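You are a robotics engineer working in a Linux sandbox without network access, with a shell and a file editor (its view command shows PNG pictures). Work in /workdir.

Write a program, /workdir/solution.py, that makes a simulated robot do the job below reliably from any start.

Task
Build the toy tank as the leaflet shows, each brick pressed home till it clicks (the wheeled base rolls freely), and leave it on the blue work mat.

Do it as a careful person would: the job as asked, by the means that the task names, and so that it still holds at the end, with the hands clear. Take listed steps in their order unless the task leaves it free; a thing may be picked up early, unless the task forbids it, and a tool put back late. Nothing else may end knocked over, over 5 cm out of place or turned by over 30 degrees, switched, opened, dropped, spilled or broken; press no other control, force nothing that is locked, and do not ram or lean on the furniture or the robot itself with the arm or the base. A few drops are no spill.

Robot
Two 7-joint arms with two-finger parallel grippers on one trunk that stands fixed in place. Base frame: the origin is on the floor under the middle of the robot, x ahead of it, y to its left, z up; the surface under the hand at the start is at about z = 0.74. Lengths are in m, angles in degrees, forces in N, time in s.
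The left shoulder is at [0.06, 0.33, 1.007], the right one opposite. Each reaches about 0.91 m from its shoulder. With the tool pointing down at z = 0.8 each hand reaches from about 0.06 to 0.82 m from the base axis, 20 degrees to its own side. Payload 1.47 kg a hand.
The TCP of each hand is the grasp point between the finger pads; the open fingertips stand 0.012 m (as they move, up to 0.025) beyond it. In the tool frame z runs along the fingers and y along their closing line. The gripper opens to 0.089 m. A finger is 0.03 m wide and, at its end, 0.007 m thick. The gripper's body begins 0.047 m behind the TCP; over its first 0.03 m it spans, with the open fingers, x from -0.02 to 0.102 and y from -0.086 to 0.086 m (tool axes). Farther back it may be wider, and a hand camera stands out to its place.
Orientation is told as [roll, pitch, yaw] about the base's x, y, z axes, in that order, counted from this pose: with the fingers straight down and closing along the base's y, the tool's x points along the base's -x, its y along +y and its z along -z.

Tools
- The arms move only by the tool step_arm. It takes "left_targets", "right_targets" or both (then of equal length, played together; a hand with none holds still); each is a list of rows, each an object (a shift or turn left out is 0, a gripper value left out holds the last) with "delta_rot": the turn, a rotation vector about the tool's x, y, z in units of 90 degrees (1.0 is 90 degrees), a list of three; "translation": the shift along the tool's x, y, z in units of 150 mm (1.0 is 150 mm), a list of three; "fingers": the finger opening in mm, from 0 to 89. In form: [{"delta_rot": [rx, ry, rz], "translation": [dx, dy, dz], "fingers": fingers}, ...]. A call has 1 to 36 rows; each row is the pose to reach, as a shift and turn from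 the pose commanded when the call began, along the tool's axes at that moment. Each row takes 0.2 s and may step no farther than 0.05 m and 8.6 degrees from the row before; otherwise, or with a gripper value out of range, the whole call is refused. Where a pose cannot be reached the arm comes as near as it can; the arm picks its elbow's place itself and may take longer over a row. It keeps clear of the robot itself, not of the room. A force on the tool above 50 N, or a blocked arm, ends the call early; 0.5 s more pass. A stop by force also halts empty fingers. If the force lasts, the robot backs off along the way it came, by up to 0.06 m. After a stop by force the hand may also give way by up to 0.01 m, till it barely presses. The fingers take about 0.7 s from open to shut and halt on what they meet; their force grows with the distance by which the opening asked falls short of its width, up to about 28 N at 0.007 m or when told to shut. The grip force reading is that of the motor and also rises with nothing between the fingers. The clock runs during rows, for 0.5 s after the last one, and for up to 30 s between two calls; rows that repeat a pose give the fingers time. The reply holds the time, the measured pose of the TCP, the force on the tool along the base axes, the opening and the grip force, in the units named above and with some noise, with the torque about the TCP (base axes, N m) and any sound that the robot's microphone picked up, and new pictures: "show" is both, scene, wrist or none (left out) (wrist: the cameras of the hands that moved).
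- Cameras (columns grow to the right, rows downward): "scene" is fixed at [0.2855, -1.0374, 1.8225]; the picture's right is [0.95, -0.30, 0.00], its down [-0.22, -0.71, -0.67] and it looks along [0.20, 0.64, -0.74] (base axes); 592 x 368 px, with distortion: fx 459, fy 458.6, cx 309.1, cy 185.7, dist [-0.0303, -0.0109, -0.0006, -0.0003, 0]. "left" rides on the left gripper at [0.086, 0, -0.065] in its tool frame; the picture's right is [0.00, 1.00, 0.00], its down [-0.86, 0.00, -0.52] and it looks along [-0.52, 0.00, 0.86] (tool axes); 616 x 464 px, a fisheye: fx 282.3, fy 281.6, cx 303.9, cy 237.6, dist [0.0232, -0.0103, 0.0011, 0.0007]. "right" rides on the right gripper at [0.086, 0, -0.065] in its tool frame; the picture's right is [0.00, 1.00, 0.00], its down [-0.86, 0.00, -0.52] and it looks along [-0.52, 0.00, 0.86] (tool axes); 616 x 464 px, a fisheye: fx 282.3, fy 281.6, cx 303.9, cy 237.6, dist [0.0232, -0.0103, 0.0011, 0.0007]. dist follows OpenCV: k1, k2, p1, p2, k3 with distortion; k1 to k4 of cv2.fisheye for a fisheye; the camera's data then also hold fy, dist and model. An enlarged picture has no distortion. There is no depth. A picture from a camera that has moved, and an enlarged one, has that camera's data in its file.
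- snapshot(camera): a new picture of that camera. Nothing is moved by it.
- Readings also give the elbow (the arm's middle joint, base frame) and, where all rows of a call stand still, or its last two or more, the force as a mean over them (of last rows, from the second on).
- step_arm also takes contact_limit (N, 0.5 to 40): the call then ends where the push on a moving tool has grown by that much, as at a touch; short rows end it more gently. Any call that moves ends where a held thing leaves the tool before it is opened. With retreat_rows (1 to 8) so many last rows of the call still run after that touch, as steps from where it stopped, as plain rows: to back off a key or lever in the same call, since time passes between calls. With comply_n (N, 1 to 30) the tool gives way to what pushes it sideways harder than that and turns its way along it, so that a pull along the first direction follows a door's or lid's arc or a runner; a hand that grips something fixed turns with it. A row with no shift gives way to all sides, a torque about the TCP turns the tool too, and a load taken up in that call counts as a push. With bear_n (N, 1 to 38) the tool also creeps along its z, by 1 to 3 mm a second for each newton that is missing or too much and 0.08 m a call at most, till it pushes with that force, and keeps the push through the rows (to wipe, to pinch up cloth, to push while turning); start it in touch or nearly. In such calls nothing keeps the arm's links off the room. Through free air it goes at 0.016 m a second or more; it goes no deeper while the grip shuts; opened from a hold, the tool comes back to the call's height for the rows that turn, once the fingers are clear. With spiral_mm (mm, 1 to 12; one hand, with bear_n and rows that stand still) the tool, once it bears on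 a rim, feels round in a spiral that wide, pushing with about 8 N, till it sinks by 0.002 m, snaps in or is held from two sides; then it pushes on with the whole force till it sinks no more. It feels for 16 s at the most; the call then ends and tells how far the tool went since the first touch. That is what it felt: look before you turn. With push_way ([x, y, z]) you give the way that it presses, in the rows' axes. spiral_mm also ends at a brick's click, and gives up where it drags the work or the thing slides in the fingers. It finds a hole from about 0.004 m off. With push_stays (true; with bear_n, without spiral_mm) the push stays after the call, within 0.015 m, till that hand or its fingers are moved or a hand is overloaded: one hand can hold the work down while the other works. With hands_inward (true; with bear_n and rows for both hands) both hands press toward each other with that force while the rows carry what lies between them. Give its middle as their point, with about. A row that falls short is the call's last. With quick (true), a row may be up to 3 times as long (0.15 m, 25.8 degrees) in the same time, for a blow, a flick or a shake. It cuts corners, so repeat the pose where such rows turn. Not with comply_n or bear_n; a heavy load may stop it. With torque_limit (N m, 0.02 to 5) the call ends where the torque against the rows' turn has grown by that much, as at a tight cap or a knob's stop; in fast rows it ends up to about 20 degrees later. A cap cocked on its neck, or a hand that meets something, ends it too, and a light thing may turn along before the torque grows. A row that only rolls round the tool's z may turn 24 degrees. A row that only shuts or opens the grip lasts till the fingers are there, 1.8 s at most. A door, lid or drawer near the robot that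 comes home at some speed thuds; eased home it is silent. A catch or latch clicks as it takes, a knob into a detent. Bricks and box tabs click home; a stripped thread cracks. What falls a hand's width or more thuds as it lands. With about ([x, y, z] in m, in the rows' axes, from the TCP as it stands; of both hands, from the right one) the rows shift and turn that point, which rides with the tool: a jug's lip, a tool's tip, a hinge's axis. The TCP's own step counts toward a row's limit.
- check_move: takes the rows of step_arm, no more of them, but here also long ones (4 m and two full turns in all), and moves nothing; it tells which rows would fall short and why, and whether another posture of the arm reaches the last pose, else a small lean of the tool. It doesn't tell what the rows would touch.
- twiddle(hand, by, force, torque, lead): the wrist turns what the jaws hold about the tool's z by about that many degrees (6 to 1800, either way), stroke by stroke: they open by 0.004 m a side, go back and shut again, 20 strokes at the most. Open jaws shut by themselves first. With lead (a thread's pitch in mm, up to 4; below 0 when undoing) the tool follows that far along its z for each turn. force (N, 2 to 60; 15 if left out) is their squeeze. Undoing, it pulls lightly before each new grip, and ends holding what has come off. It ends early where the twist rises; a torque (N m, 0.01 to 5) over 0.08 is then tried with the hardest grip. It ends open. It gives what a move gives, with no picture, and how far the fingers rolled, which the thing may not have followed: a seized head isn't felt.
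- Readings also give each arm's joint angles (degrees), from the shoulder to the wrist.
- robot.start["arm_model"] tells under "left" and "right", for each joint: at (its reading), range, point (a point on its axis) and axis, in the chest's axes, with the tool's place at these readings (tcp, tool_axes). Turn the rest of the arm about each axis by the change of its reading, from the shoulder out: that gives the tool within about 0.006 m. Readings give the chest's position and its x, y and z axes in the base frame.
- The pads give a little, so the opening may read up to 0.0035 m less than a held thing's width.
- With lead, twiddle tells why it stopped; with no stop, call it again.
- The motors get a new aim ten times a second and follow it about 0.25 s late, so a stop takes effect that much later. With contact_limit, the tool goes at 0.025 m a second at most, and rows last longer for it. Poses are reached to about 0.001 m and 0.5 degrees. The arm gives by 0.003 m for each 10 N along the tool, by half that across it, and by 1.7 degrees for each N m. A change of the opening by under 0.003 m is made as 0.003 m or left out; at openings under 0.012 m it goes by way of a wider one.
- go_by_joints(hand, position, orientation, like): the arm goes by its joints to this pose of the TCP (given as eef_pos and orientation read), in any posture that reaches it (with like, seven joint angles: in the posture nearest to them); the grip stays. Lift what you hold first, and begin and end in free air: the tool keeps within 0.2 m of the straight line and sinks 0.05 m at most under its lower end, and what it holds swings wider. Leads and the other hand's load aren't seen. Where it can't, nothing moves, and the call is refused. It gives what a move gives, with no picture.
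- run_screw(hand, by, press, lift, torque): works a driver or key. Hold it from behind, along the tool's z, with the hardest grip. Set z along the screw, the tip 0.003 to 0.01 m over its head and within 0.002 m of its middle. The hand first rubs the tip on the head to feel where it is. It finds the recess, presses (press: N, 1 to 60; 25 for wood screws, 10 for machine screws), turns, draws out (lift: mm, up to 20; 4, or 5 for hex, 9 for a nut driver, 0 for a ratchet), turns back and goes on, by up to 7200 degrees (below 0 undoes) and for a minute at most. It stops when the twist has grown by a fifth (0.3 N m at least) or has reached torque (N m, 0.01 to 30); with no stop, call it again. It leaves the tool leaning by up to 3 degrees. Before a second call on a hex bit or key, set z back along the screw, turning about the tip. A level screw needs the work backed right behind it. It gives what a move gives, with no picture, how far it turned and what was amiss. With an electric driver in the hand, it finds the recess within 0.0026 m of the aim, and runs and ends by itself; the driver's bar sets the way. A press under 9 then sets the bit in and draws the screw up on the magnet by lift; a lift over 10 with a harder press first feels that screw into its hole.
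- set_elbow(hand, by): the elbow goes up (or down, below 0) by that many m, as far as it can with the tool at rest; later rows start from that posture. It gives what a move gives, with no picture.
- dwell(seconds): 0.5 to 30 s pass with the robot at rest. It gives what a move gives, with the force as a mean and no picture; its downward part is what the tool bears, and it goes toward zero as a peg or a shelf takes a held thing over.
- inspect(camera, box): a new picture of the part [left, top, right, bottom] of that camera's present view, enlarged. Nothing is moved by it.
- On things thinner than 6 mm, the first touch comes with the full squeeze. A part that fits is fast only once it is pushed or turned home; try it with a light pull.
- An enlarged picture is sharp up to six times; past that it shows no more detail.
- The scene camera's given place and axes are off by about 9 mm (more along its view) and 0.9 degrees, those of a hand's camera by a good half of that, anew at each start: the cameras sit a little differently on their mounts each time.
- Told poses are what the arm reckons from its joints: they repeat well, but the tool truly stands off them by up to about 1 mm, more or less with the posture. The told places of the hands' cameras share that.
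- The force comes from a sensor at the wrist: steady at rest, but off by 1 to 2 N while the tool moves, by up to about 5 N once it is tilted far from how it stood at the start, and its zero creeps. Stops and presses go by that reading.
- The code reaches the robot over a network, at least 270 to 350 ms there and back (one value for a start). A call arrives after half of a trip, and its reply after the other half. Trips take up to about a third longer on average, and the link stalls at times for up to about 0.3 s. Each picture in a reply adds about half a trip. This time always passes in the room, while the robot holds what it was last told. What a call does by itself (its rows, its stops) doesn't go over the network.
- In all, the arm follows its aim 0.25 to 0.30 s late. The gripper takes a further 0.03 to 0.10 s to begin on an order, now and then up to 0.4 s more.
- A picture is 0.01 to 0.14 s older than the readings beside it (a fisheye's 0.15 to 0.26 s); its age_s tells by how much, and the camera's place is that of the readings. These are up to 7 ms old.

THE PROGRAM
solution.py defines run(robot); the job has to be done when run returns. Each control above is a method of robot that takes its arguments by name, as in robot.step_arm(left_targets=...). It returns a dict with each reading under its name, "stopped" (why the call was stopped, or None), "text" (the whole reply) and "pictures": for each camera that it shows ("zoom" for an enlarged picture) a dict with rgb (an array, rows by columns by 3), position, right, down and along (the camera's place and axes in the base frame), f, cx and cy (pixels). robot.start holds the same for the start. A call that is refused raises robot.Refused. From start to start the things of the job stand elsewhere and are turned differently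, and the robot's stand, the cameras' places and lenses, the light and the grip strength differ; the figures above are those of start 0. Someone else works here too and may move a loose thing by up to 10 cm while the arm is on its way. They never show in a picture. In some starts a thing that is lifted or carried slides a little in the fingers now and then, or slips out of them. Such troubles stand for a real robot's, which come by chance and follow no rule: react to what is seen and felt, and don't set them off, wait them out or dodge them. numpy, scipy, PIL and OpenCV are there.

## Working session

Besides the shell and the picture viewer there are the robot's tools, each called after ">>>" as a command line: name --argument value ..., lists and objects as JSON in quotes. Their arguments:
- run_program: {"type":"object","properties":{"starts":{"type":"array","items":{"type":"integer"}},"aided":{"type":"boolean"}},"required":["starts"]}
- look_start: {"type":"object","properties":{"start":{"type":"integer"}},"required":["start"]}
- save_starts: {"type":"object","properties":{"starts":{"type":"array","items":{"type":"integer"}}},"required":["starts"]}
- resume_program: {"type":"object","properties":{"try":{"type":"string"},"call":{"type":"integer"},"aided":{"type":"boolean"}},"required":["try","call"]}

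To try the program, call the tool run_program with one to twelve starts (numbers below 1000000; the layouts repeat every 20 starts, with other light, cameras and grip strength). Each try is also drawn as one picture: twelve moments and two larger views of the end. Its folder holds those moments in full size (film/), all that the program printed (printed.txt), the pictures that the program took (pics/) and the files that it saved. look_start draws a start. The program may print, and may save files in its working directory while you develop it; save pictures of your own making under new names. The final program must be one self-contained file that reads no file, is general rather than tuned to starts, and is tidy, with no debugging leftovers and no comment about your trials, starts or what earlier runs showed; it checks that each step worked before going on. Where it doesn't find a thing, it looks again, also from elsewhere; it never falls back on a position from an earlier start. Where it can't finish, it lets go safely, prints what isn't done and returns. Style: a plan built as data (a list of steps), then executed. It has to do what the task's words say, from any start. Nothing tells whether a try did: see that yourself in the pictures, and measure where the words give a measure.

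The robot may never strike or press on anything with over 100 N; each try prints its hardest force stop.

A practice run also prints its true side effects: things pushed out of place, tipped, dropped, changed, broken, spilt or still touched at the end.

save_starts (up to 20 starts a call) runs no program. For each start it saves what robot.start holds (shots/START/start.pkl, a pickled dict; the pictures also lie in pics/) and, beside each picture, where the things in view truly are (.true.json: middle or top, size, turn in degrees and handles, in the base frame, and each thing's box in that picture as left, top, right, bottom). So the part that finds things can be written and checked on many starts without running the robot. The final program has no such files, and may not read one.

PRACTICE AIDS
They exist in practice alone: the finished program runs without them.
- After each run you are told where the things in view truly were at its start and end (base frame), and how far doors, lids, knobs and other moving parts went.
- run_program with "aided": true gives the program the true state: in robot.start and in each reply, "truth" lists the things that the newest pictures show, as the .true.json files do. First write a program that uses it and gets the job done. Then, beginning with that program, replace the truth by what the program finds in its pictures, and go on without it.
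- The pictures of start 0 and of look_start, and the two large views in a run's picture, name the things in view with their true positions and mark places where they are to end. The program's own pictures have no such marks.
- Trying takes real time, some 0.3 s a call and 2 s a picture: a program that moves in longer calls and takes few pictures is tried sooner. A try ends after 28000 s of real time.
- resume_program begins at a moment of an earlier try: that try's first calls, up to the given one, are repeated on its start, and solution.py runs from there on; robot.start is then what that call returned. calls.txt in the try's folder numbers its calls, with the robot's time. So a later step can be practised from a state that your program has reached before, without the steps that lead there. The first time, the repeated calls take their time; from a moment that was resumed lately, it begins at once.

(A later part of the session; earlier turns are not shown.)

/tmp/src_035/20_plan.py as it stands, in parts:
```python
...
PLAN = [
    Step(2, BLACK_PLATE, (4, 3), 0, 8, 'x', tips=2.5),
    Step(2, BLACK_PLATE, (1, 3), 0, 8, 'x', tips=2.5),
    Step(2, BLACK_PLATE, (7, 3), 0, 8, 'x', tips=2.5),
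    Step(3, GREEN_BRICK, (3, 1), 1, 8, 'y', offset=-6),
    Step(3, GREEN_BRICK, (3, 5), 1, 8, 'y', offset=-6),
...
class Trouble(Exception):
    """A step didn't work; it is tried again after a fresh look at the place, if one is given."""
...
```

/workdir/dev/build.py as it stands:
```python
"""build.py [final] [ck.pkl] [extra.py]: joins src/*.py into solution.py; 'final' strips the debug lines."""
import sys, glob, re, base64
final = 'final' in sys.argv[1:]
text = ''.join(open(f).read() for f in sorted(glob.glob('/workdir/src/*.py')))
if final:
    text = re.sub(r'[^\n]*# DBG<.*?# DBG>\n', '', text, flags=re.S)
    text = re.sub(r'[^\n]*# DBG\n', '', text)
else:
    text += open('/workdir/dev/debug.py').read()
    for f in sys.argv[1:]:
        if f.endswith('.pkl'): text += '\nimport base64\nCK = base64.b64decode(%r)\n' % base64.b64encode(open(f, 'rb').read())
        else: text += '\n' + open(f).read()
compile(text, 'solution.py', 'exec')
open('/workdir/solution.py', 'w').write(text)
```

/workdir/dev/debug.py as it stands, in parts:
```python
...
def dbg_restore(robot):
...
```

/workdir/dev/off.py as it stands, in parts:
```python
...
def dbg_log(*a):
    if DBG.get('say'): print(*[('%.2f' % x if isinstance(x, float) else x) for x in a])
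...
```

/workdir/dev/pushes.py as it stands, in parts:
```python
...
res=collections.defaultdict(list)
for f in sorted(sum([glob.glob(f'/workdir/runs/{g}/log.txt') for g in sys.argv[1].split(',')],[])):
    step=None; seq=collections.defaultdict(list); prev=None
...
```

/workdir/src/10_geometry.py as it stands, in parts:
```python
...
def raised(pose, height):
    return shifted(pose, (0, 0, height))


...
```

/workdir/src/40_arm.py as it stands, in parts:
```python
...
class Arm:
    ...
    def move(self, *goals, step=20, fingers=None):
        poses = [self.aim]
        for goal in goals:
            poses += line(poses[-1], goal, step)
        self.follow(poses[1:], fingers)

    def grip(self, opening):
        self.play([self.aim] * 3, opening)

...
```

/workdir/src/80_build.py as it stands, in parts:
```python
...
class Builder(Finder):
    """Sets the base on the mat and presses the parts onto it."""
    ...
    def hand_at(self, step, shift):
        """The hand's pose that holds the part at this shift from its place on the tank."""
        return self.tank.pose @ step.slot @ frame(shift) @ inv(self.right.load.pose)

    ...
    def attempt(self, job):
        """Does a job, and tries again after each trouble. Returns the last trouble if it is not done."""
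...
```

>>> run_program --starts '[11,12,13,14,15,16,17,18,19]'

```text
start 11: the program ran to its end; ended at 19 s after 15 calls; force stops 0; side effects: none; picture: runs/041_start11/film.png
truly, at the start (base frame, m): blue work mat top [0.5, -0.2, 0.742], turned -90.0 degrees; dark grey wheeled base middle [0.564, -0.53, 0.758], turned -167.0 degrees; black two-by-six building plate middle [0.545, 0.016, 0.745], turned 56.0 degrees; black two-by-six building plate middle [0.368, -0.116, 0.747], turned 6.0 degrees; black two-by-six building plate middle [0.534, -0.409, 0.745], turned 137.0 degrees; green two-by-six brick middle [0.6, 0.202, 0.752], turned 79.0 degrees; green two-by-six brick middle [0.509, 0.191, 0.752], turned -149.0 degrees; yellow round brick middle [0.449, -0.052, 0.752], turned -163.0 degrees; yellow round brick middle [0.306, -0.648, 0.752], turned 117.0 degrees; green two-by-four sloped brick middle [0.449, 0.072, 0.752], turned 108.0 degrees; beige two-by-four building plate middle [0.37, -0.588, 0.745], turned 42.0 degrees; grey round brick middle [0.33, -0.275, 0.752], turned 164.0 degrees; light green two-by-four sloped brick middle [0.526, -0.672, 0.752], turned 45.0 degrees; light green two-by-four brick middle [0.454, 0.32, 0.752], turned 143.0 degrees; brown round brick middle [0.443, -0.675, 0.752], turned -173.0 degrees; dark grey one-by-eight brick middle [0.321, -0.446, 0.752], turned 68.0 degrees
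truly, at the end (base frame, m): blue work mat top [0.5, -0.2, 0.742], turned -90.0 degrees; dark grey wheeled base middle [0.564, -0.53, 0.758], turned -167.0 degrees; black two-by-six building plate middle [0.545, 0.016, 0.745], turned 56.0 degrees; black two-by-six building plate middle [0.368, -0.116, 0.747], turned 6.0 degrees; black two-by-six building plate middle [0.534, -0.409, 0.745], turned 137.0 degrees; green two-by-six brick middle [0.6, 0.202, 0.752], turned 79.0 degrees; green two-by-six brick middle [0.509, 0.191, 0.752], turned -149.0 degrees; yellow round brick middle [0.449, -0.052, 0.752], turned -163.0 degrees; yellow round brick middle [0.306, -0.648, 0.752], turned 117.0 degrees; green two-by-four sloped brick middle [0.449, 0.072, 0.752], turned 108.0 degrees; beige two-by-four building plate middle [0.37, -0.588, 0.745], turned 42.0 degrees; grey round brick middle [0.33, -0.275, 0.752], turned 164.0 degrees; light green two-by-four sloped brick middle [0.526, -0.672, 0.752], turned 45.0 degrees; light green two-by-four brick middle [0.454, 0.32, 0.752], turned 143.0 degrees; brown round brick middle [0.443, -0.675, 0.752], turned -173.0 degrees; dark grey one-by-eight brick middle [0.321, -0.446, 0.752], turned 68.0 degrees

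start 12: the program ran to its end; ended at 15 s after 12 calls; force stops 0; side effects: none; picture: runs/041_start12/film.png
truly, at the start (base frame, m): blue work mat top [0.65, -0.1, 0.742], turned -90.0 degrees; dark grey wheeled base middle [0.769, -0.469, 0.758], turned -42.0 degrees; black two-by-six building plate middle [0.726, 0.189, 0.745], turned -3.0 degrees; black two-by-six building plate middle [0.61, 0.047, 0.747], turned 10.0 degrees; black two-by-six building plate middle [0.505, -0.309, 0.745], turned -7.0 degrees; green two-by-six brick middle [0.847, 0.259, 0.752], turned -118.0 degrees; green two-by-six brick middle [0.613, 0.232, 0.752], turned -126.0 degrees; yellow round brick middle [0.611, 0.138, 0.752], turned 78.0 degrees; yellow round brick middle [0.445, -0.185, 0.752], turned -45.0 degrees; green two-by-four sloped brick middle [0.506, 0.197, 0.752], turned -58.0 degrees; beige two-by-four building plate middle [0.623, -0.352, 0.745], turned 24.0 degrees; grey round brick middle [0.689, 0.111, 0.752], turned 133.0 degrees; light green two-by-four sloped brick middle [0.448, -0.08, 0.752], turned 155.0 degrees; light green two-by-four brick middle [0.591, 0.36, 0.752], turned 26.0 degrees; brown round brick middle [0.505, -0.217, 0.752], turned 83.0 degrees; dark grey one-by-eight brick middle [0.584, -0.517, 0.752], turned 55.0 degrees
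truly, at the end (base frame, m): blue work mat top [0.65, -0.1, 0.742], turned -90.0 degrees; dark grey wheeled base middle [0.769, -0.469, 0.758], turned -42.0 degrees; black two-by-six building plate middle [0.726, 0.189, 0.745], turned -3.0 degrees; black two-by-six building plate middle [0.61, 0.047, 0.747], turned 10.0 degrees; black two-by-six building plate middle [0.505, -0.309, 0.745], turned -7.0 degrees; green two-by-six brick middle [0.847, 0.259, 0.752], turned -118.0 degrees; green two-by-six brick middle [0.613, 0.232, 0.752], turned -126.0 degrees; yellow round brick middle [0.611, 0.138, 0.752], turned 78.0 degrees; yellow round brick middle [0.445, -0.185, 0.752], turned -45.0 degrees; green two-by-four sloped brick middle [0.506, 0.197, 0.752], turned -58.0 degrees; beige two-by-four building plate middle [0.623, -0.352, 0.745], turned 24.0 degrees; grey round brick middle [0.689, 0.111, 0.752], turned 133.0 degrees; light green two-by-four sloped brick middle [0.448, -0.08, 0.752], turned 155.0 degrees; light green two-by-four brick middle [0.591, 0.36, 0.752], turned 26.0 degrees; brown round brick middle [0.505, -0.217, 0.752], turned 83.0 degrees; dark grey one-by-eight brick middle [0.584, -0.517, 0.752], turned 55.0 degrees

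start 13: the program ran to its end; ended at 17 s after 13 calls; force stops 0; side effects: none; picture: runs/041_start13/film.png
truly, at the start (base frame, m): blue work mat top [0.55, -0.15, 0.742], turned -90.0 degrees; dark grey wheeled base middle [0.597, -0.446, 0.758], turned -46.0 degrees; black two-by-six building plate middle [0.371, 0.051, 0.745], turned -123.0 degrees; black two-by-six building plate middle [0.358, -0.157, 0.745], turned 93.0 degrees; black two-by-six building plate middle [0.42, -0.3, 0.746], turned 6.0 degrees; green two-by-six brick middle [0.664, 0.249, 0.752], turned 102.0 degrees; green two-by-six brick middle [0.481, 0.117, 0.752], turned 82.0 degrees; yellow round brick middle [0.535, 0.029, 0.752], turned -28.0 degrees; yellow round brick middle [0.419, -0.579, 0.752], turned -152.0 degrees; green two-by-four sloped brick middle [0.419, 0.316, 0.752], turned 150.0 degrees; beige two-by-four building plate middle [0.47, -0.578, 0.745], turned 83.0 degrees; grey round brick middle [0.386, -0.075, 0.752], turned 100.0 degrees; light green two-by-four sloped brick middle [0.65, -0.3, 0.753], turned 0.0 degrees; light green two-by-four brick middle [0.385, 0.147, 0.752], turned 158.0 degrees; brown round brick middle [0.326, -0.277, 0.752], turned -44.0 degrees; dark grey one-by-eight brick middle [0.381, -0.431, 0.752], turned -5.0 degrees
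truly, at the end (base frame, m): blue work mat top [0.55, -0.15, 0.742], turned -90.0 degrees; dark grey wheeled base middle [0.597, -0.446, 0.758], turned -46.0 degrees; black two-by-six building plate middle [0.371, 0.051, 0.745], turned -123.0 degrees; black two-by-six building plate middle [0.358, -0.157, 0.745], turned 93.0 degrees; black two-by-six building plate middle [0.42, -0.3, 0.746], turned 6.0 degrees; green two-by-six brick middle [0.664, 0.249, 0.752], turned 102.0 degrees; green two-by-six brick middle [0.481, 0.117, 0.752], turned 82.0 degrees; yellow round brick middle [0.535, 0.029, 0.752], turned -28.0 degrees; yellow round brick middle [0.419, -0.579, 0.752], turned -152.0 degrees; green two-by-four sloped brick middle [0.419, 0.316, 0.752], turned 150.0 degrees; beige two-by-four building plate middle [0.47, -0.578, 0.745], turned 83.0 degrees; grey round brick middle [0.386, -0.075, 0.752], turned 100.0 degrees; light green two-by-four sloped brick middle [0.65, -0.3, 0.753], turned 0.0 degrees; light green two-by-four brick middle [0.385, 0.147, 0.752], turned 158.0 degrees; brown round brick middle [0.326, -0.277, 0.752], turned -44.0 degrees; dark grey one-by-eight brick middle [0.381, -0.431, 0.752], turned -5.0 degrees

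start 14: the program ran to its end; ended at 21 s after 15 calls; force stops 0; side effects: none; picture: runs/041_start14/film.png
truly, at the start (base frame, m): blue work mat top [0.55, -0.15, 0.742], turned -90.0 degrees; dark grey wheeled base middle [0.608, -0.422, 0.758], turned -177.0 degrees; black two-by-six building plate middle [0.617, 0.084, 0.745], turned 89.0 degrees; black two-by-six building plate middle [0.383, 0.043, 0.745], turned -83.0 degrees; black two-by-six building plate middle [0.383, -0.511, 0.745], turned 24.0 degrees; green two-by-six brick middle [0.512, 0.37, 0.752], turned -50.0 degrees; green two-by-six brick middle [0.383, 0.325, 0.752], turned 6.0 degrees; yellow round brick middle [0.429, 0.273, 0.752], turned 70.0 degrees; yellow round brick middle [0.357, -0.292, 0.752], turned -171.0 degrees; green two-by-four sloped brick middle [0.559, 0.224, 0.752], turned -57.0 degrees; beige two-by-four building plate middle [0.549, -0.32, 0.745], turned 42.0 degrees; grey round brick middle [0.347, 0.243, 0.752], turned 156.0 degrees; light green two-by-four sloped brick middle [0.395, -0.077, 0.752], turned 13.0 degrees; light green two-by-four brick middle [0.721, 0.197, 0.752], turned -64.0 degrees; brown round brick middle [0.566, -0.515, 0.752], turned 129.0 degrees; dark grey one-by-eight brick middle [0.465, -0.309, 0.753], turned 73.0 degrees
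truly, at the end (base frame, m): blue work mat top [0.55, -0.15, 0.742], turned -90.0 degrees; dark grey wheeled base middle [0.608, -0.422, 0.758], turned -177.0 degrees; black two-by-six building plate middle [0.617, 0.084, 0.745], turned 89.0 degrees; black two-by-six building plate middle [0.383, 0.043, 0.745], turned -83.0 degrees; black two-by-six building plate middle [0.383, -0.511, 0.745], turned 24.0 degrees; green two-by-six brick middle [0.512, 0.37, 0.752], turned -50.0 degrees; green two-by-six brick middle [0.383, 0.325, 0.752], turned 6.0 degrees; yellow round brick middle [0.429, 0.273, 0.752], turned 70.0 degrees; yellow round brick middle [0.357, -0.292, 0.752], turned -171.0 degrees; green two-by-four sloped brick middle [0.559, 0.224, 0.752], turned -57.0 degrees; beige two-by-four building plate middle [0.549, -0.32, 0.745], turned 42.0 degrees; grey round brick middle [0.347, 0.243, 0.752], turned 156.0 degrees; light green two-by-four sloped brick middle [0.395, -0.077, 0.752], turned 13.0 degrees; light green two-by-four brick middle [0.721, 0.197, 0.752], turned -64.0 degrees; brown round brick middle [0.566, -0.515, 0.752], turned 129.0 degrees; dark grey one-by-eight brick middle [0.465, -0.309, 0.753], turned 73.0 degrees

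start 15: the program ran to its end; ended at 15 s after 12 calls; force stops 0; side effects: none; picture: runs/041_start15/film.png
truly, at the start (base frame, m): blue work mat top [0.6, -0.05, 0.742], turned -90.0 degrees; dark grey wheeled base middle [0.668, -0.402, 0.758], turned 129.0 degrees; black two-by-six building plate middle [0.666, 0.136, 0.745], turned 159.0 degrees; black two-by-six building plate middle [0.423, -0.084, 0.745], turned 66.0 degrees; black two-by-six building plate middle [0.481, -0.329, 0.745], turned -90.0 degrees; green two-by-six brick middle [0.439, 0.423, 0.752], turned -74.0 degrees; green two-by-six brick middle [0.551, 0.218, 0.752], turned 45.0 degrees; yellow round brick middle [0.437, 0.042, 0.752], turned -123.0 degrees; yellow round brick middle [0.385, -0.3, 0.752], turned 145.0 degrees; green two-by-four sloped brick middle [0.623, 0.357, 0.752], turned 5.0 degrees; beige two-by-four building plate middle [0.55, -0.486, 0.745], turned -109.0 degrees; grey round brick middle [0.391, 0.136, 0.752], turned 159.0 degrees; light green two-by-four sloped brick middle [0.598, -0.262, 0.752], turned 104.0 degrees; light green two-by-four brick middle [0.452, 0.321, 0.752], turned -99.0 degrees; brown round brick middle [0.477, -0.463, 0.752], turned 22.0 degrees; dark grey one-by-eight brick middle [0.425, -0.313, 0.752], turned 92.0 degrees
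truly, at the end (base frame, m): blue work mat top [0.6, -0.05, 0.742], turned -90.0 degrees; dark grey wheeled base middle [0.668, -0.402, 0.758], turned 129.0 degrees; black two-by-six building plate middle [0.666, 0.136, 0.745], turned 159.0 degrees; black two-by-six building plate middle [0.423, -0.084, 0.745], turned 66.0 degrees; black two-by-six building plate middle [0.481, -0.329, 0.745], turned -90.0 degrees; green two-by-six brick middle [0.439, 0.423, 0.752], turned -74.0 degrees; green two-by-six brick middle [0.551, 0.218, 0.752], turned 45.0 degrees; yellow round brick middle [0.437, 0.042, 0.752], turned -123.0 degrees; yellow round brick middle [0.385, -0.3, 0.752], turned 145.0 degrees; green two-by-four sloped brick middle [0.623, 0.357, 0.752], turned 5.0 degrees; beige two-by-four building plate middle [0.55, -0.486, 0.745], turned -109.0 degrees; grey round brick middle [0.391, 0.136, 0.752], turned 159.0 degrees; light green two-by-four sloped brick middle [0.598, -0.262, 0.752], turned 104.0 degrees; light green two-by-four brick middle [0.452, 0.321, 0.752], turned -99.0 degrees; brown round brick middle [0.477, -0.463, 0.752], turned 22.0 degrees; dark grey one-by-eight brick middle [0.425, -0.313, 0.752], turned 92.0 degrees

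start 16: the program ran to its end; ended at 18 s after 14 calls; force stops 0; side effects: none; picture: runs/041_start16/film.png
truly, at the start (base frame, m): blue work mat top [0.6, -0.1, 0.742], turned -90.0 degrees; dark grey wheeled base middle [0.651, -0.408, 0.758], turned 25.0 degrees; black two-by-six building plate middle [0.57, 0.38, 0.745], turned -111.0 degrees; black two-by-six building plate middle [0.808, 0.155, 0.745], turned 173.0 degrees; black two-by-six building plate middle [0.658, -0.265, 0.747], turned 80.0 degrees; green two-by-six brick middle [0.594, 0.191, 0.752], turned -91.0 degrees; green two-by-six brick middle [0.5, 0.159, 0.752], turned -171.0 degrees; yellow round brick middle [0.409, 0.046, 0.752], turned -76.0 degrees; yellow round brick middle [0.487, -0.302, 0.752], turned 30.0 degrees; green two-by-four sloped brick middle [0.517, 0.082, 0.752], turned -99.0 degrees; beige two-by-four building plate middle [0.455, -0.582, 0.745], turned 169.0 degrees; grey round brick middle [0.433, 0.005, 0.752], turned 35.0 degrees; light green two-by-four sloped brick middle [0.423, -0.278, 0.752], turned 30.0 degrees; light green two-by-four brick middle [0.438, 0.243, 0.752], turned 81.0 degrees; brown round brick middle [0.614, -0.545, 0.752], turned 174.0 degrees; dark grey one-by-eight brick middle [0.513, -0.476, 0.752], turned -89.0 degrees
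truly, at the end (base frame, m): blue work mat top [0.6, -0.1, 0.742], turned -90.0 degrees; dark grey wheeled base middle [0.651, -0.408, 0.758], turned 25.0 degrees; black two-by-six building plate middle [0.57, 0.38, 0.745], turned -111.0 degrees; black two-by-six building plate middle [0.808, 0.155, 0.745], turned 173.0 degrees; black two-by-six building plate middle [0.658, -0.265, 0.747], turned 80.0 degrees; green two-by-six brick middle [0.594, 0.191, 0.752], turned -91.0 degrees; green two-by-six brick middle [0.5, 0.159, 0.752], turned -171.0 degrees; yellow round brick middle [0.409, 0.046, 0.752], turned -76.0 degrees; yellow round brick middle [0.487, -0.302, 0.752], turned 30.0 degrees; green two-by-four sloped brick middle [0.517, 0.082, 0.752], turned -99.0 degrees; beige two-by-four building plate middle [0.455, -0.582, 0.745], turned 169.0 degrees; grey round brick middle [0.433, 0.005, 0.752], turned 35.0 degrees; light green two-by-four sloped brick middle [0.423, -0.278, 0.752], turned 30.0 degrees; light green two-by-four brick middle [0.438, 0.243, 0.752], turned 81.0 degrees; brown round brick middle [0.614, -0.545, 0.752], turned 174.0 degrees; dark grey one-by-eight brick middle [0.513, -0.476, 0.752], turned -89.0 degrees

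start 17: the program ran to its end; ended at 17 s after 13 calls; force stops 0; side effects: none; picture: runs/041_start17/film.png
truly, at the start (base frame, m): blue work mat top [0.55, -0.1, 0.742], turned -90.0 degrees; dark grey wheeled base middle [0.571, -0.479, 0.758], turned -87.0 degrees; black two-by-six building plate middle [0.422, 0.058, 0.747], turned 130.0 degrees; black two-by-six building plate middle [0.55, 0.061, 0.745], turned -5.0 degrees; black two-by-six building plate middle [0.396, -0.272, 0.745], turned -166.0 degrees; green two-by-six brick middle [0.718, 0.172, 0.752], turned 43.0 degrees; green two-by-six brick middle [0.519, 0.354, 0.752], turned 160.0 degrees; yellow round brick middle [0.35, -0.093, 0.752], turned -116.0 degrees; yellow round brick middle [0.399, -0.113, 0.752], turned 118.0 degrees; green two-by-four sloped brick middle [0.38, 0.168, 0.752], turned -136.0 degrees; beige two-by-four building plate middle [0.504, -0.295, 0.745], turned 55.0 degrees; grey round brick middle [0.613, 0.173, 0.752], turned -168.0 degrees; light green two-by-four sloped brick middle [0.393, -0.531, 0.752], turned -77.0 degrees; light green two-by-four brick middle [0.44, 0.274, 0.752], turned -148.0 degrees; brown round brick middle [0.407, -0.465, 0.752], turned -46.0 degrees; dark grey one-by-eight brick middle [0.465, -0.42, 0.752], turned 88.0 degrees
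truly, at the end (base frame, m): blue work mat top [0.55, -0.1, 0.742], turned -90.0 degrees; dark grey wheeled base middle [0.571, -0.479, 0.758], turned -87.0 degrees; black two-by-six building plate middle [0.422, 0.058, 0.747], turned 130.0 degrees; black two-by-six building plate middle [0.55, 0.061, 0.745], turned -5.0 degrees; black two-by-six building plate middle [0.396, -0.272, 0.745], turned -166.0 degrees; green two-by-six brick middle [0.718, 0.172, 0.752], turned 43.0 degrees; green two-by-six brick middle [0.519, 0.354, 0.752], turned 160.0 degrees; yellow round brick middle [0.35, -0.093, 0.752], turned -116.0 degrees; yellow round brick middle [0.399, -0.113, 0.752], turned 118.0 degrees; green two-by-four sloped brick middle [0.38, 0.168, 0.752], turned -136.0 degrees; beige two-by-four building plate middle [0.504, -0.295, 0.745], turned 55.0 degrees; grey round brick middle [0.613, 0.173, 0.752], turned -168.0 degrees; light green two-by-four sloped brick middle [0.393, -0.531, 0.752], turned -77.0 degrees; light green two-by-four brick middle [0.44, 0.274, 0.752], turned -148.0 degrees; brown round brick middle [0.407, -0.465, 0.752], turned -46.0 degrees; dark grey one-by-eight brick middle [0.465, -0.42, 0.752], turned 88.0 degrees

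start 18: the program ran to its end; ended at 18 s after 13 calls; force stops 0; side effects: none; picture: runs/041_start18/film.png
truly, at the start (base frame, m): blue work mat top [0.5, -0.1, 0.742], turned -90.0 degrees; dark grey wheeled base middle [0.615, -0.508, 0.758], turned 112.0 degrees; black two-by-six building plate middle [0.459, 0.104, 0.745], turned -66.0 degrees; black two-by-six building plate middle [0.439, 0.231, 0.745], turned -177.0 degrees; black two-by-six building plate middle [0.417, -0.442, 0.745], turned 73.0 degrees; green two-by-six brick middle [0.366, 0.349, 0.752], turned -151.0 degrees; green two-by-six brick middle [0.564, 0.085, 0.752], turned -25.0 degrees; yellow round brick middle [0.351, 0.151, 0.752], turned -48.0 degrees; yellow round brick middle [0.434, -0.348, 0.752], turned -81.0 degrees; green two-by-four sloped brick middle [0.333, 0.242, 0.752], turned 3.0 degrees; beige two-by-four building plate middle [0.334, -0.502, 0.745], turned -107.0 degrees; grey round brick middle [0.279, -0.044, 0.752], turned 112.0 degrees; light green two-by-four sloped brick middle [0.542, -0.292, 0.752], turned 170.0 degrees; light green two-by-four brick middle [0.624, 0.281, 0.752], turned 136.0 degrees; brown round brick middle [0.492, -0.412, 0.752], turned -115.0 degrees; dark grey one-by-eight brick middle [0.357, -0.163, 0.753], turned 46.0 degrees
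truly, at the end (base frame, m): blue work mat top [0.5, -0.1, 0.742], turned -90.0 degrees; dark grey wheeled base middle [0.615, -0.508, 0.758], turned 112.0 degrees; black two-by-six building plate middle [0.459, 0.104, 0.745], turned -66.0 degrees; black two-by-six building plate middle [0.439, 0.231, 0.745], turned -177.0 degrees; black two-by-six building plate middle [0.417, -0.442, 0.745], turned 73.0 degrees; green two-by-six brick middle [0.366, 0.349, 0.752], turned -151.0 degrees; green two-by-six brick middle [0.564, 0.085, 0.752], turned -25.0 degrees; yellow round brick middle [0.351, 0.151, 0.752], turned -48.0 degrees; yellow round brick middle [0.434, -0.348, 0.752], turned -81.0 degrees; green two-by-four sloped brick middle [0.333, 0.242, 0.752], turned 3.0 degrees; beige two-by-four building plate middle [0.334, -0.502, 0.745], turned -107.0 degrees; grey round brick middle [0.279, -0.044, 0.752], turned 112.0 degrees; light green two-by-four sloped brick middle [0.542, -0.292, 0.752], turned 170.0 degrees; light green two-by-four brick middle [0.624, 0.281, 0.752], turned 136.0 degrees; brown round brick middle [0.492, -0.412, 0.752], turned -115.0 degrees; dark grey one-by-eight brick middle [0.357, -0.163, 0.753], turned 46.0 degrees

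start 19: the program ran to its end; ended at 16 s after 12 calls; force stops 0; side effects: none; picture: runs/041_start19/film.png
truly, at the start (base frame, m): blue work mat top [0.65, -0.2, 0.742], turned -90.0 degrees; dark grey wheeled base middle [0.72, -0.576, 0.758], turned 86.0 degrees; black two-by-six building plate middle [0.633, 0.218, 0.745], turned 87.0 degrees; black two-by-six building plate middle [0.626, 0.065, 0.745], turned 146.0 degrees; black two-by-six building plate middle [0.742, -0.408, 0.745], turned 93.0 degrees; green two-by-six brick middle [0.731, 0.234, 0.752], turned -136.0 degrees; green two-by-six brick middle [0.5, -0.154, 0.753], turned -64.0 degrees; yellow round brick middle [0.547, 0.219, 0.752], turned -57.0 degrees; yellow round brick middle [0.605, -0.514, 0.752], turned 136.0 degrees; green two-by-four sloped brick middle [0.484, -0.014, 0.752], turned -174.0 degrees; beige two-by-four building plate middle [0.598, -0.615, 0.745], turned 125.0 degrees; grey round brick middle [0.483, -0.075, 0.752], turned 136.0 degrees; light green two-by-four sloped brick middle [0.488, -0.405, 0.752], turned 39.0 degrees; light green two-by-four brick middle [0.484, 0.183, 0.752], turned -116.0 degrees; brown round brick middle [0.481, -0.311, 0.752], turned -79.0 degrees; dark grey one-by-eight brick middle [0.597, -0.418, 0.752], turned -153.0 degrees
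truly, at the end (base frame, m): blue work mat top [0.65, -0.2, 0.742], turned -90.0 degrees; dark grey wheeled base middle [0.72, -0.576, 0.758], turned 86.0 degrees; black two-by-six building plate middle [0.633, 0.218, 0.745], turned 87.0 degrees; black two-by-six building plate middle [0.626, 0.065, 0.745], turned 146.0 degrees; black two-by-six building plate middle [0.742, -0.408, 0.745], turned 93.0 degrees; green two-by-six brick middle [0.731, 0.234, 0.752], turned -136.0 degrees; green two-by-six brick middle [0.5, -0.154, 0.753], turned -64.0 degrees; yellow round brick middle [0.547, 0.219, 0.752], turned -57.0 degrees; yellow round brick middle [0.605, -0.514, 0.752], turned 136.0 degrees; green two-by-four sloped brick middle [0.484, -0.014, 0.752], turned -174.0 degrees; beige two-by-four building plate middle [0.598, -0.615, 0.745], turned 125.0 degrees; grey round brick middle [0.483, -0.075, 0.752], turned 136.0 degrees; light green two-by-four sloped brick middle [0.488, -0.405, 0.752], turned 39.0 degrees; light green two-by-four brick middle [0.484, 0.183, 0.752], turned -116.0 degrees; brown round brick middle [0.481, -0.311, 0.752], turned -79.0 degrees; dark grey one-by-eight brick middle [0.597, -0.418, 0.752], turned -153.0 degrees
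```

```bash
cd /workdir; python - <<'EOF'
import cv2, numpy as np
ims=[cv2.resize(cv2.imread(f'runs/041_start{s}/leaf.png'),(660,456),interpolation=cv2.INTER_AREA) for s in range(11,20)]
cv2.imwrite('/tmp/m.png', np.vstack([np.hstack(ims[i:i+3]) for i in (0,3,6)]))
EOF
```

```text
(no output)
```

View /tmp/m.png

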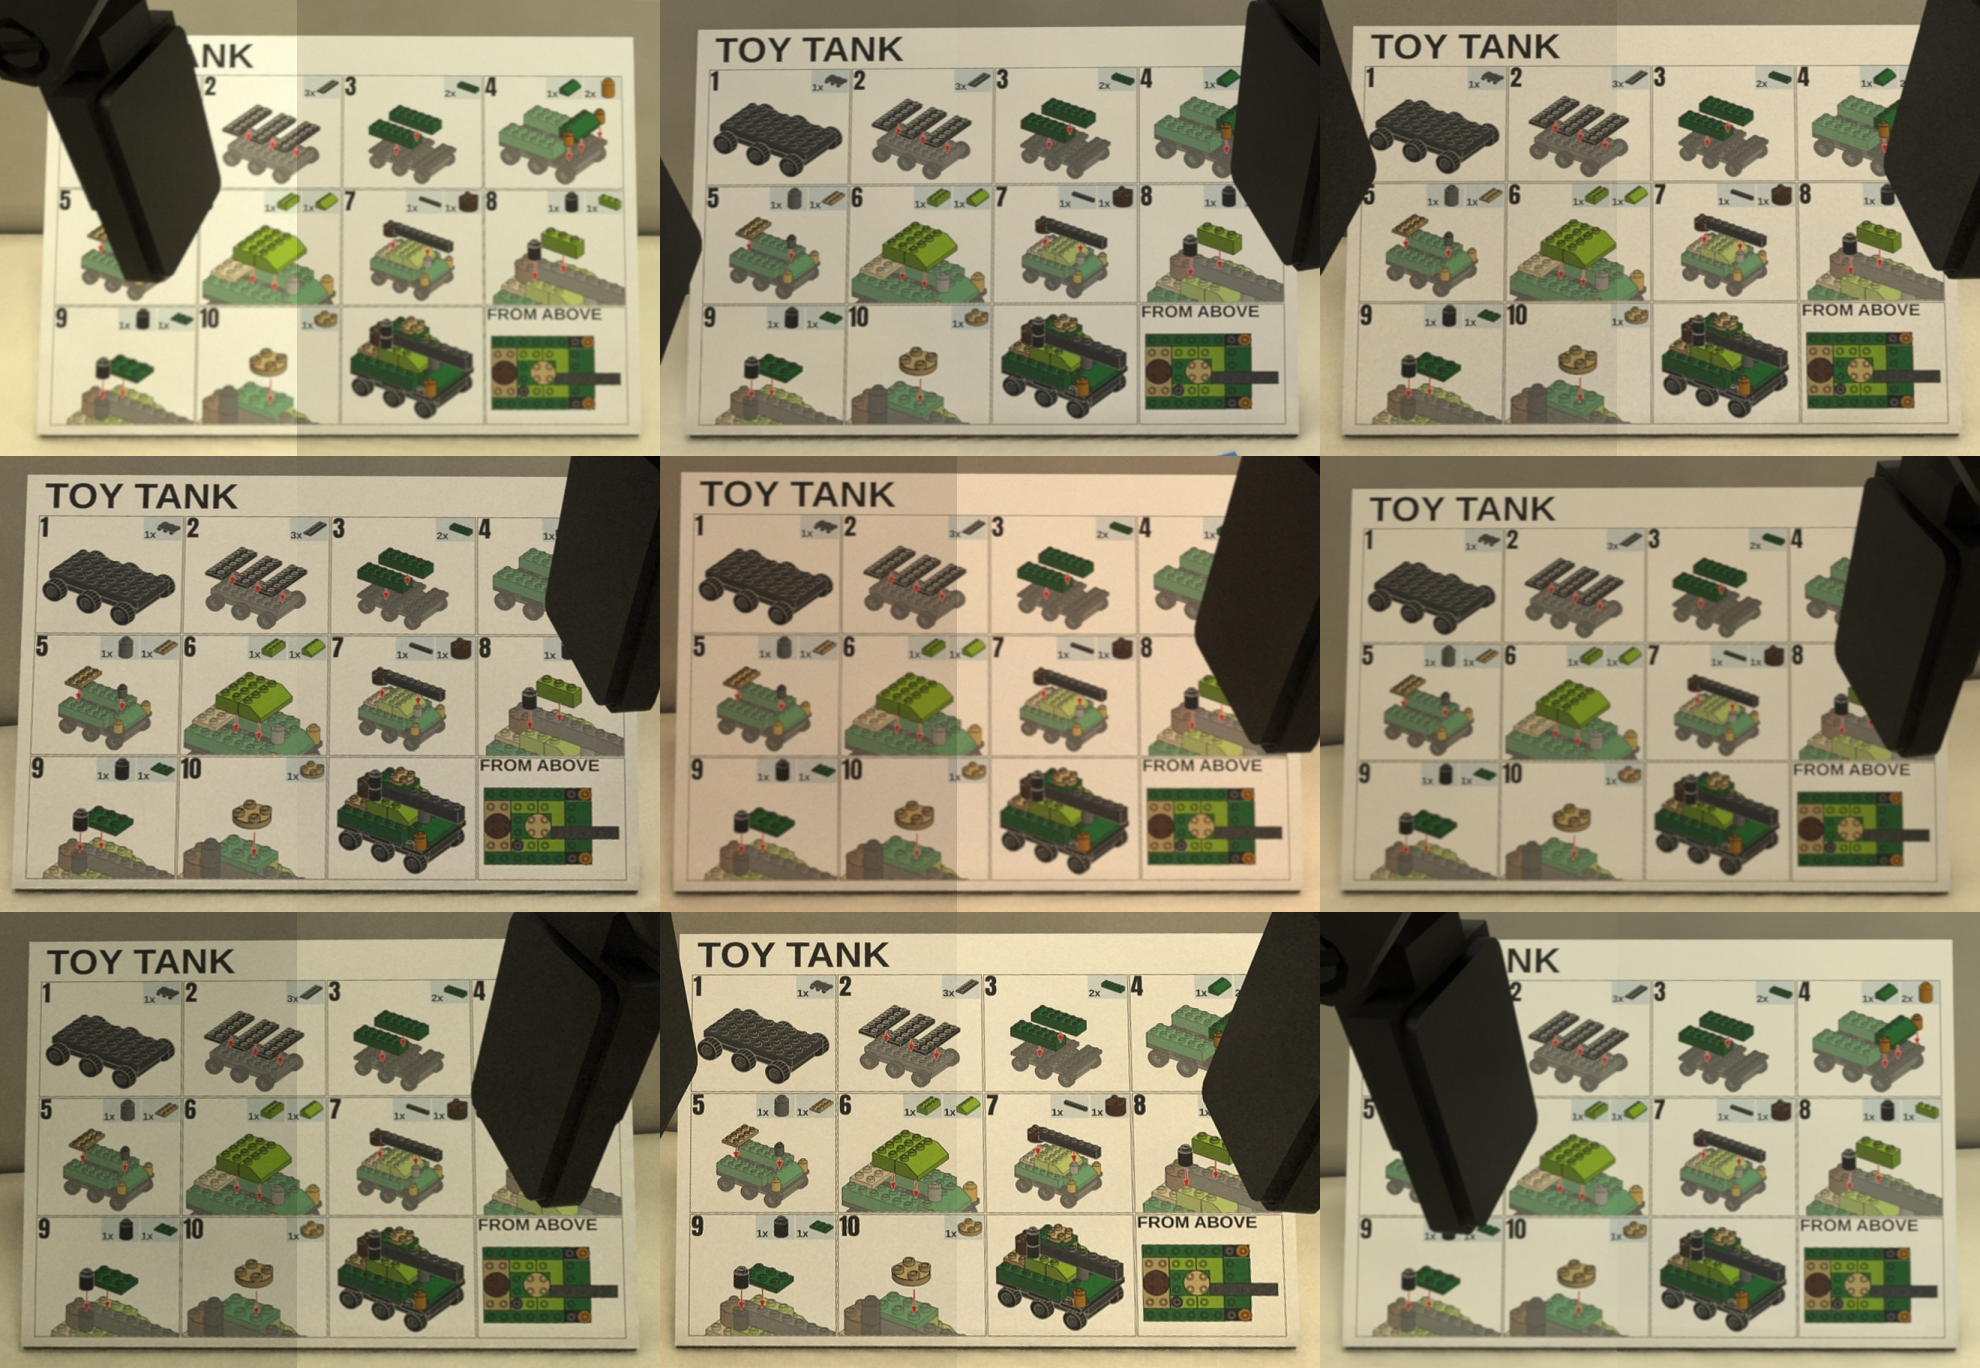

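```bash
cd /workdir; ls runs/004_start0/; python - <<'EOF'
import cv2, glob, numpy as np
fs=sorted(glob.glob('runs/004_start0/panel*.png'))
for f in fs: print(f, cv2.imread(f).shape)
EOF
```

```text
calls.txt
film
film.png
panel01.png
panel02.png
panel03.png
panel04.png
panel05.png
panel06.png
panel07.png
panel08.png
panel09.png
panel10.png
panel11.png
panel12.png
pics
printed.txt
solution.py
runs/004_start0/panel01.png (616, 616, 3)
runs/004_start0/panel02.png (616, 616, 3)
runs/004_start0/panel03.png (616, 616, 3)
runs/004_start0/panel04.png (616, 616, 3)
runs/004_start0/panel05.png (616, 616, 3)
runs/004_start0/panel06.png (616, 616, 3)
runs/004_start0/panel07.png (616, 616, 3)
runs/004_start0/panel08.png (616, 616, 3)
runs/004_start0/panel09.png (616, 616, 3)
runs/004_start0/panel10.png (616, 616, 3)
runs/004_start0/panel11.png (616, 616, 3)
runs/004_start0/panel12.png (616, 616, 3)
```

```bash
cd /workdir; python - <<'EOF'
import cv2, glob, numpy as np
ims=[cv2.imread(f'runs/004_start0/panel{n:02d}.png') for n in (4,5,7,8,9,12)]
cv2.imwrite('/tmp/m.png', np.vstack([np.hstack(ims[:3]),np.hstack(ims[3:])]))
EOF
```

```text
(no output)
```

View /tmp/m.png

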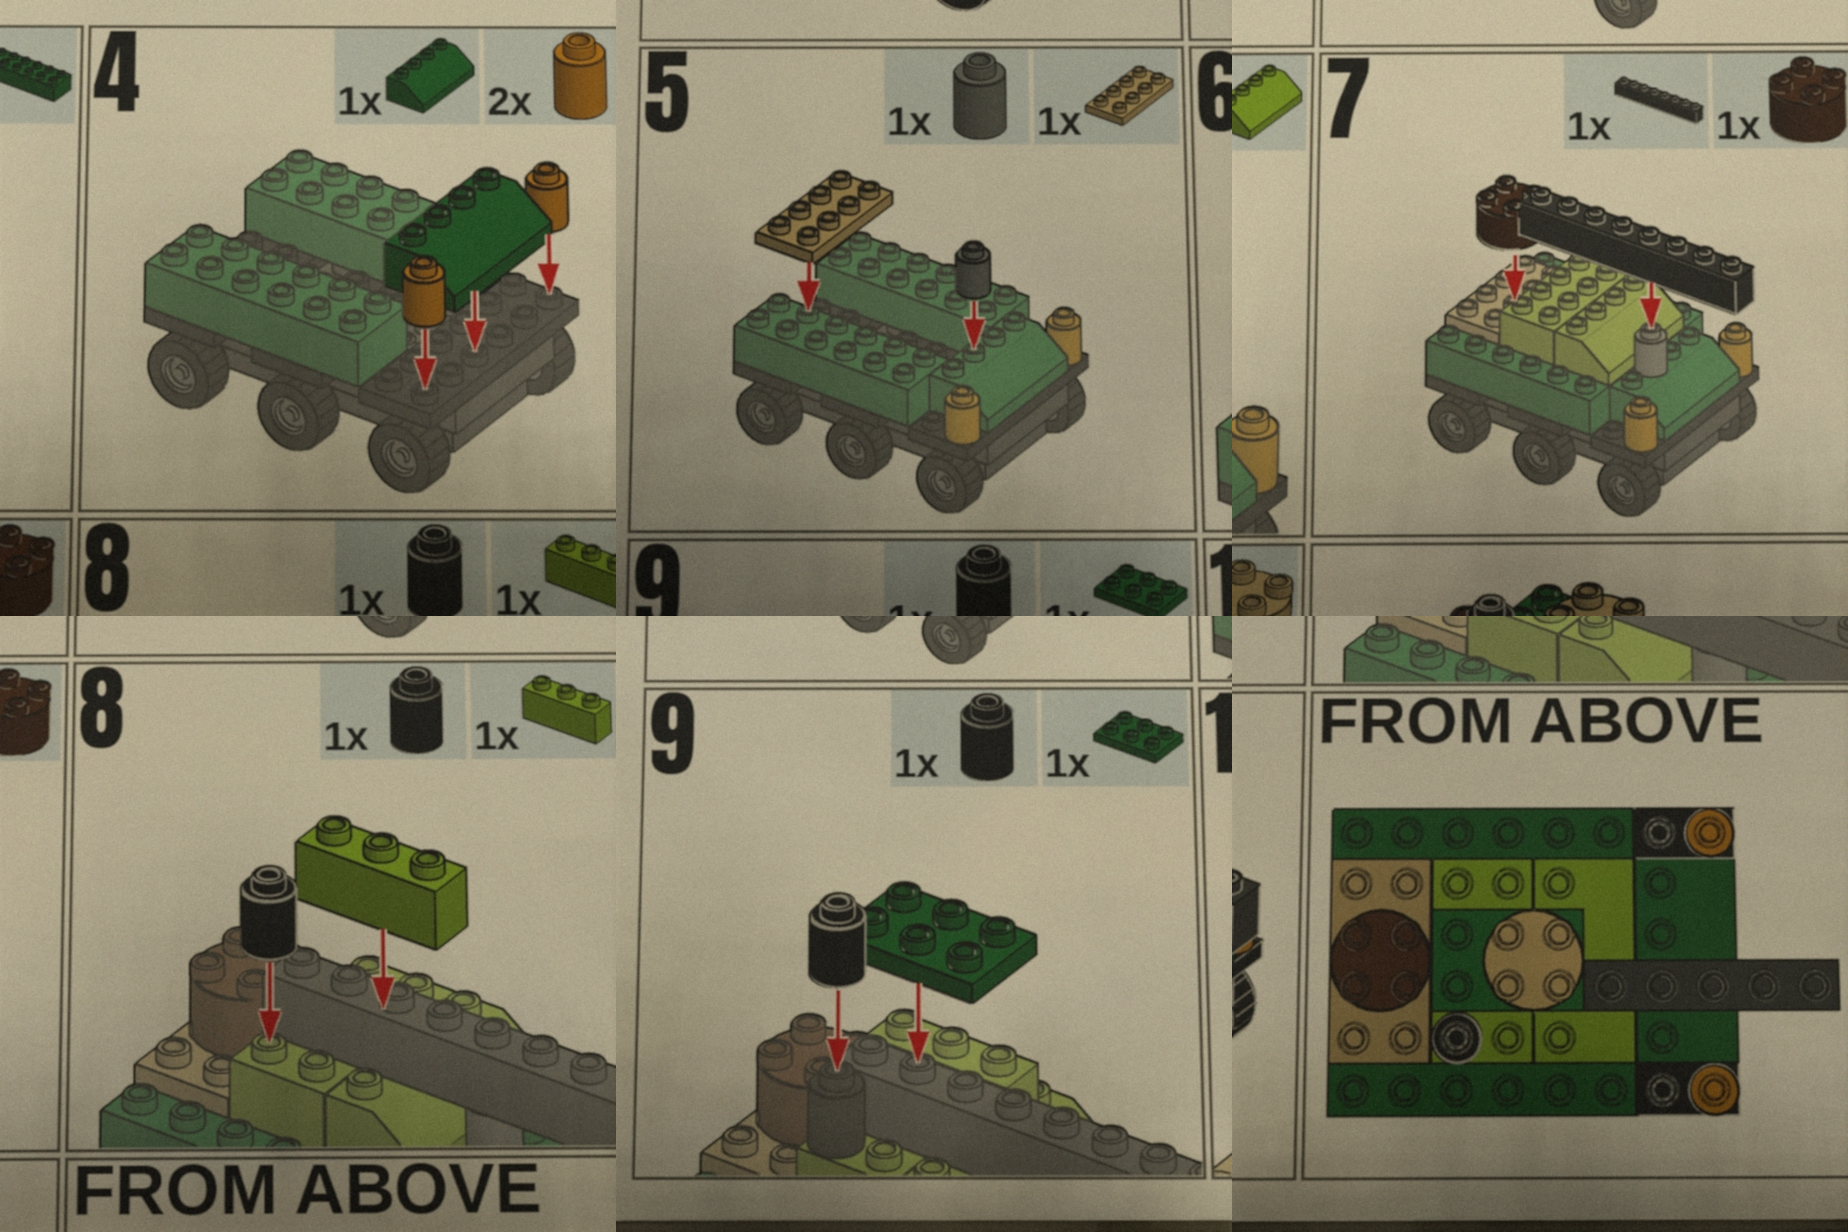

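```bash
cd /workdir; grep -H "LOST" runs/03[2-5]*/log.txt | sed 's/runs\///; s/\/log.txt//; s/  */ /g' | cut -c1-170; grep -h CHECKP runs/035_start31/log.txt | sed 's/.*CHECKPOINT //' | tr '\n' ';'
```

```text
032_start20:[469|491] LOST green 2x6 brick [493. 366. 799.8]
032_start20:[1291|1140] LOST black round brick [497.9 98.7 801. ]
032_start24:[396|428] LOST black 2x6 plate [572.9 27.8 832.2]
034_start26:[721|1086] LOST black 2x6 plate [ 487.9 -306.1 930.8] after 394.40 [ 86.9 -236.4 163.7] to tank 280.92
034_start30:[415|475] LOST black 2x6 plate [335.3 -34.5 797.4] after 1.40 [-0.5 0.3 29.8] to tank 168.01
034_start35:[1005|1748] LOST black 2x6 plate [ 544.3 -360.4 930.6] after 732.20 [ 62.9 -30.6 163.5] to tank 291.85
035_start24:[1412|1282] LOST brown round brick [ 554.4 -322.3 800.9] after 4.90 [-4. 97.1 30.6] to tank 355.12
-1 call 132;0 call 143;h00 call 162;1 call 190;h01 call 198;2 call 227;h02 call 235;3 call 265;h03 call 274;4 call 289;h04 call 315;5 call 329;h05 call 339;6 call 353;h06 call 362;7 call 373;h07 call 381;8 call 392;h08 call 400;9 call 411;h09 call 420;10 call 434;h10 call 443;11 call 470;h11 call 496;12 call 509;h12 call 519;13 call 533;h13 call 543;14 call 557;h14 call 565;15 call 577;h15 call 585;16 call 599;h16 call 607;17 call 622;h17 call 631;18 call 643;h18 call 655;19 call 669;
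```

```bash
cd /workdir; cat > dev/t_tank.py <<'EOF'
_line_up = Builder.line_up
def line_up(self, step, dodge):
    i = PLAN.index(step)
    if i in DROPS:
        x, y, z = DROPS.pop(i)
        dbg_log('TEST drop', i, step.kind.name, x, y, z)
        arm = self.right
        arm.move(self.hand_at(step, (x, y, z)), step=4)
        w = arm.opening
        arm.grip(w + 9)
        arm.move(raised(arm.aim, 40))
        arm.grip(0)
        raise Trouble('TEST the held thing left the tool')
    return _line_up(self, step, dodge)
Builder.line_up = line_up
def run(robot):
    w, n = dbg_restore(robot)
    for s in PLAN[n:LAST + 1]:
        t = w.attempt(partial(w.add, s))
        if t: dbg_log('GAVE UP', t); return
EOF
cat > /tmp/tests.py <<'EOF'
DROPS = {0: (0, 0, 8), 1: (12, 20, 31), 3: (0, 0, 10), 4: (10, -25, 55), 5: (3, 0, 31)}
LAST = 5
EOF
python dev/build.py runs/035_start31/ck143.pkl dev/t_tank.py /tmp/tests.py
```

```text
(no output)
```

>>> resume_program --try "035_start31" --call 143

```text
start 31: the program ran to its end; ended at 1219 s after 391 calls; force stops 0; side effects: none; picture: runs/042_start31/film.png
truly, at the start (base frame, m): blue work mat top [0.5, -0.2, 0.742], turned -90.0 degrees; dark grey wheeled base middle [0.564, -0.53, 0.758], turned -167.0 degrees; black two-by-six building plate middle [0.545, 0.016, 0.745], turned 56.0 degrees; black two-by-six building plate middle [0.368, -0.116, 0.747], turned 6.0 degrees; black two-by-six building plate middle [0.534, -0.409, 0.745], turned 137.0 degrees; green two-by-six brick middle [0.6, 0.202, 0.752], turned 79.0 degrees; green two-by-six brick middle [0.509, 0.191, 0.752], turned -149.0 degrees; yellow round brick middle [0.449, -0.052, 0.752], turned -163.0 degrees;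 yellow round brick middle [0.306, -0.648, 0.752], turned 117.0 degrees; green two-by-four sloped brick middle [0.449, 0.072, 0.752], turned 108.0 degrees; beige two-by-four building plate middle [0.37, -0.588, 0.745], turned 42.0 degrees; grey round brick middle [0.33, -0.275, 0.752], turned 164.0 degrees; light green two-by-four sloped brick middle [0.526, -0.672, 0.752], turned 45.0 degrees; light green two-by-four brick middle [0.454, 0.32, 0.752], turned 143.0 degrees; brown round brick middle [0.443, -0.675, 0.752], turned -173.0 degrees; dark grey one-by-eight brick middle [0.321, -0.446, 0.752], turned 68.0 degrees
truly, at the end (base frame, m): dark grey wheeled base middle [0.484, -0.202, 0.76], turned -74.0 degrees; black two-by-six building plate middle [0.47, -0.156, 0.779], turned 16.0 degrees; black two-by-six building plate middle [0.484, -0.202, 0.779], turned 16.0 degrees; black two-by-six building plate middle [0.497, -0.248, 0.779], turned -164.0 degrees; green two-by-six brick middle [0.458, -0.226, 0.792], turned 106.0 degrees; green two-by-six brick middle [0.519, -0.208, 0.792], turned 106.0 degrees; yellow round brick middle [0.449, -0.052, 0.752], turned -163.0 degrees; yellow round brick middle [0.306, -0.648, 0.752], turned 117.0 degrees; green two-by-four sloped brick middle [0.47, -0.156, 0.792], turned 107.0 degrees; beige two-by-four building plate middle [0.37, -0.588, 0.745], turned 42.0 degrees; grey round brick middle [0.33, -0.275, 0.752], turned 164.0 degrees; light green two-by-four sloped brick middle [0.526, -0.672, 0.752], turned 45.0 degrees; light green two-by-four brick middle [0.454, 0.32, 0.752], turned 143.0 degrees; brown round brick middle [0.443, -0.675, 0.752], turned -173.0 degrees; dark grey one-by-eight brick middle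 [0.321, -0.446, 0.752], turned 68.0 degrees; light green one-by-three brick middle [0.36, -0.007, 0.752], turned 18.0 degrees
```

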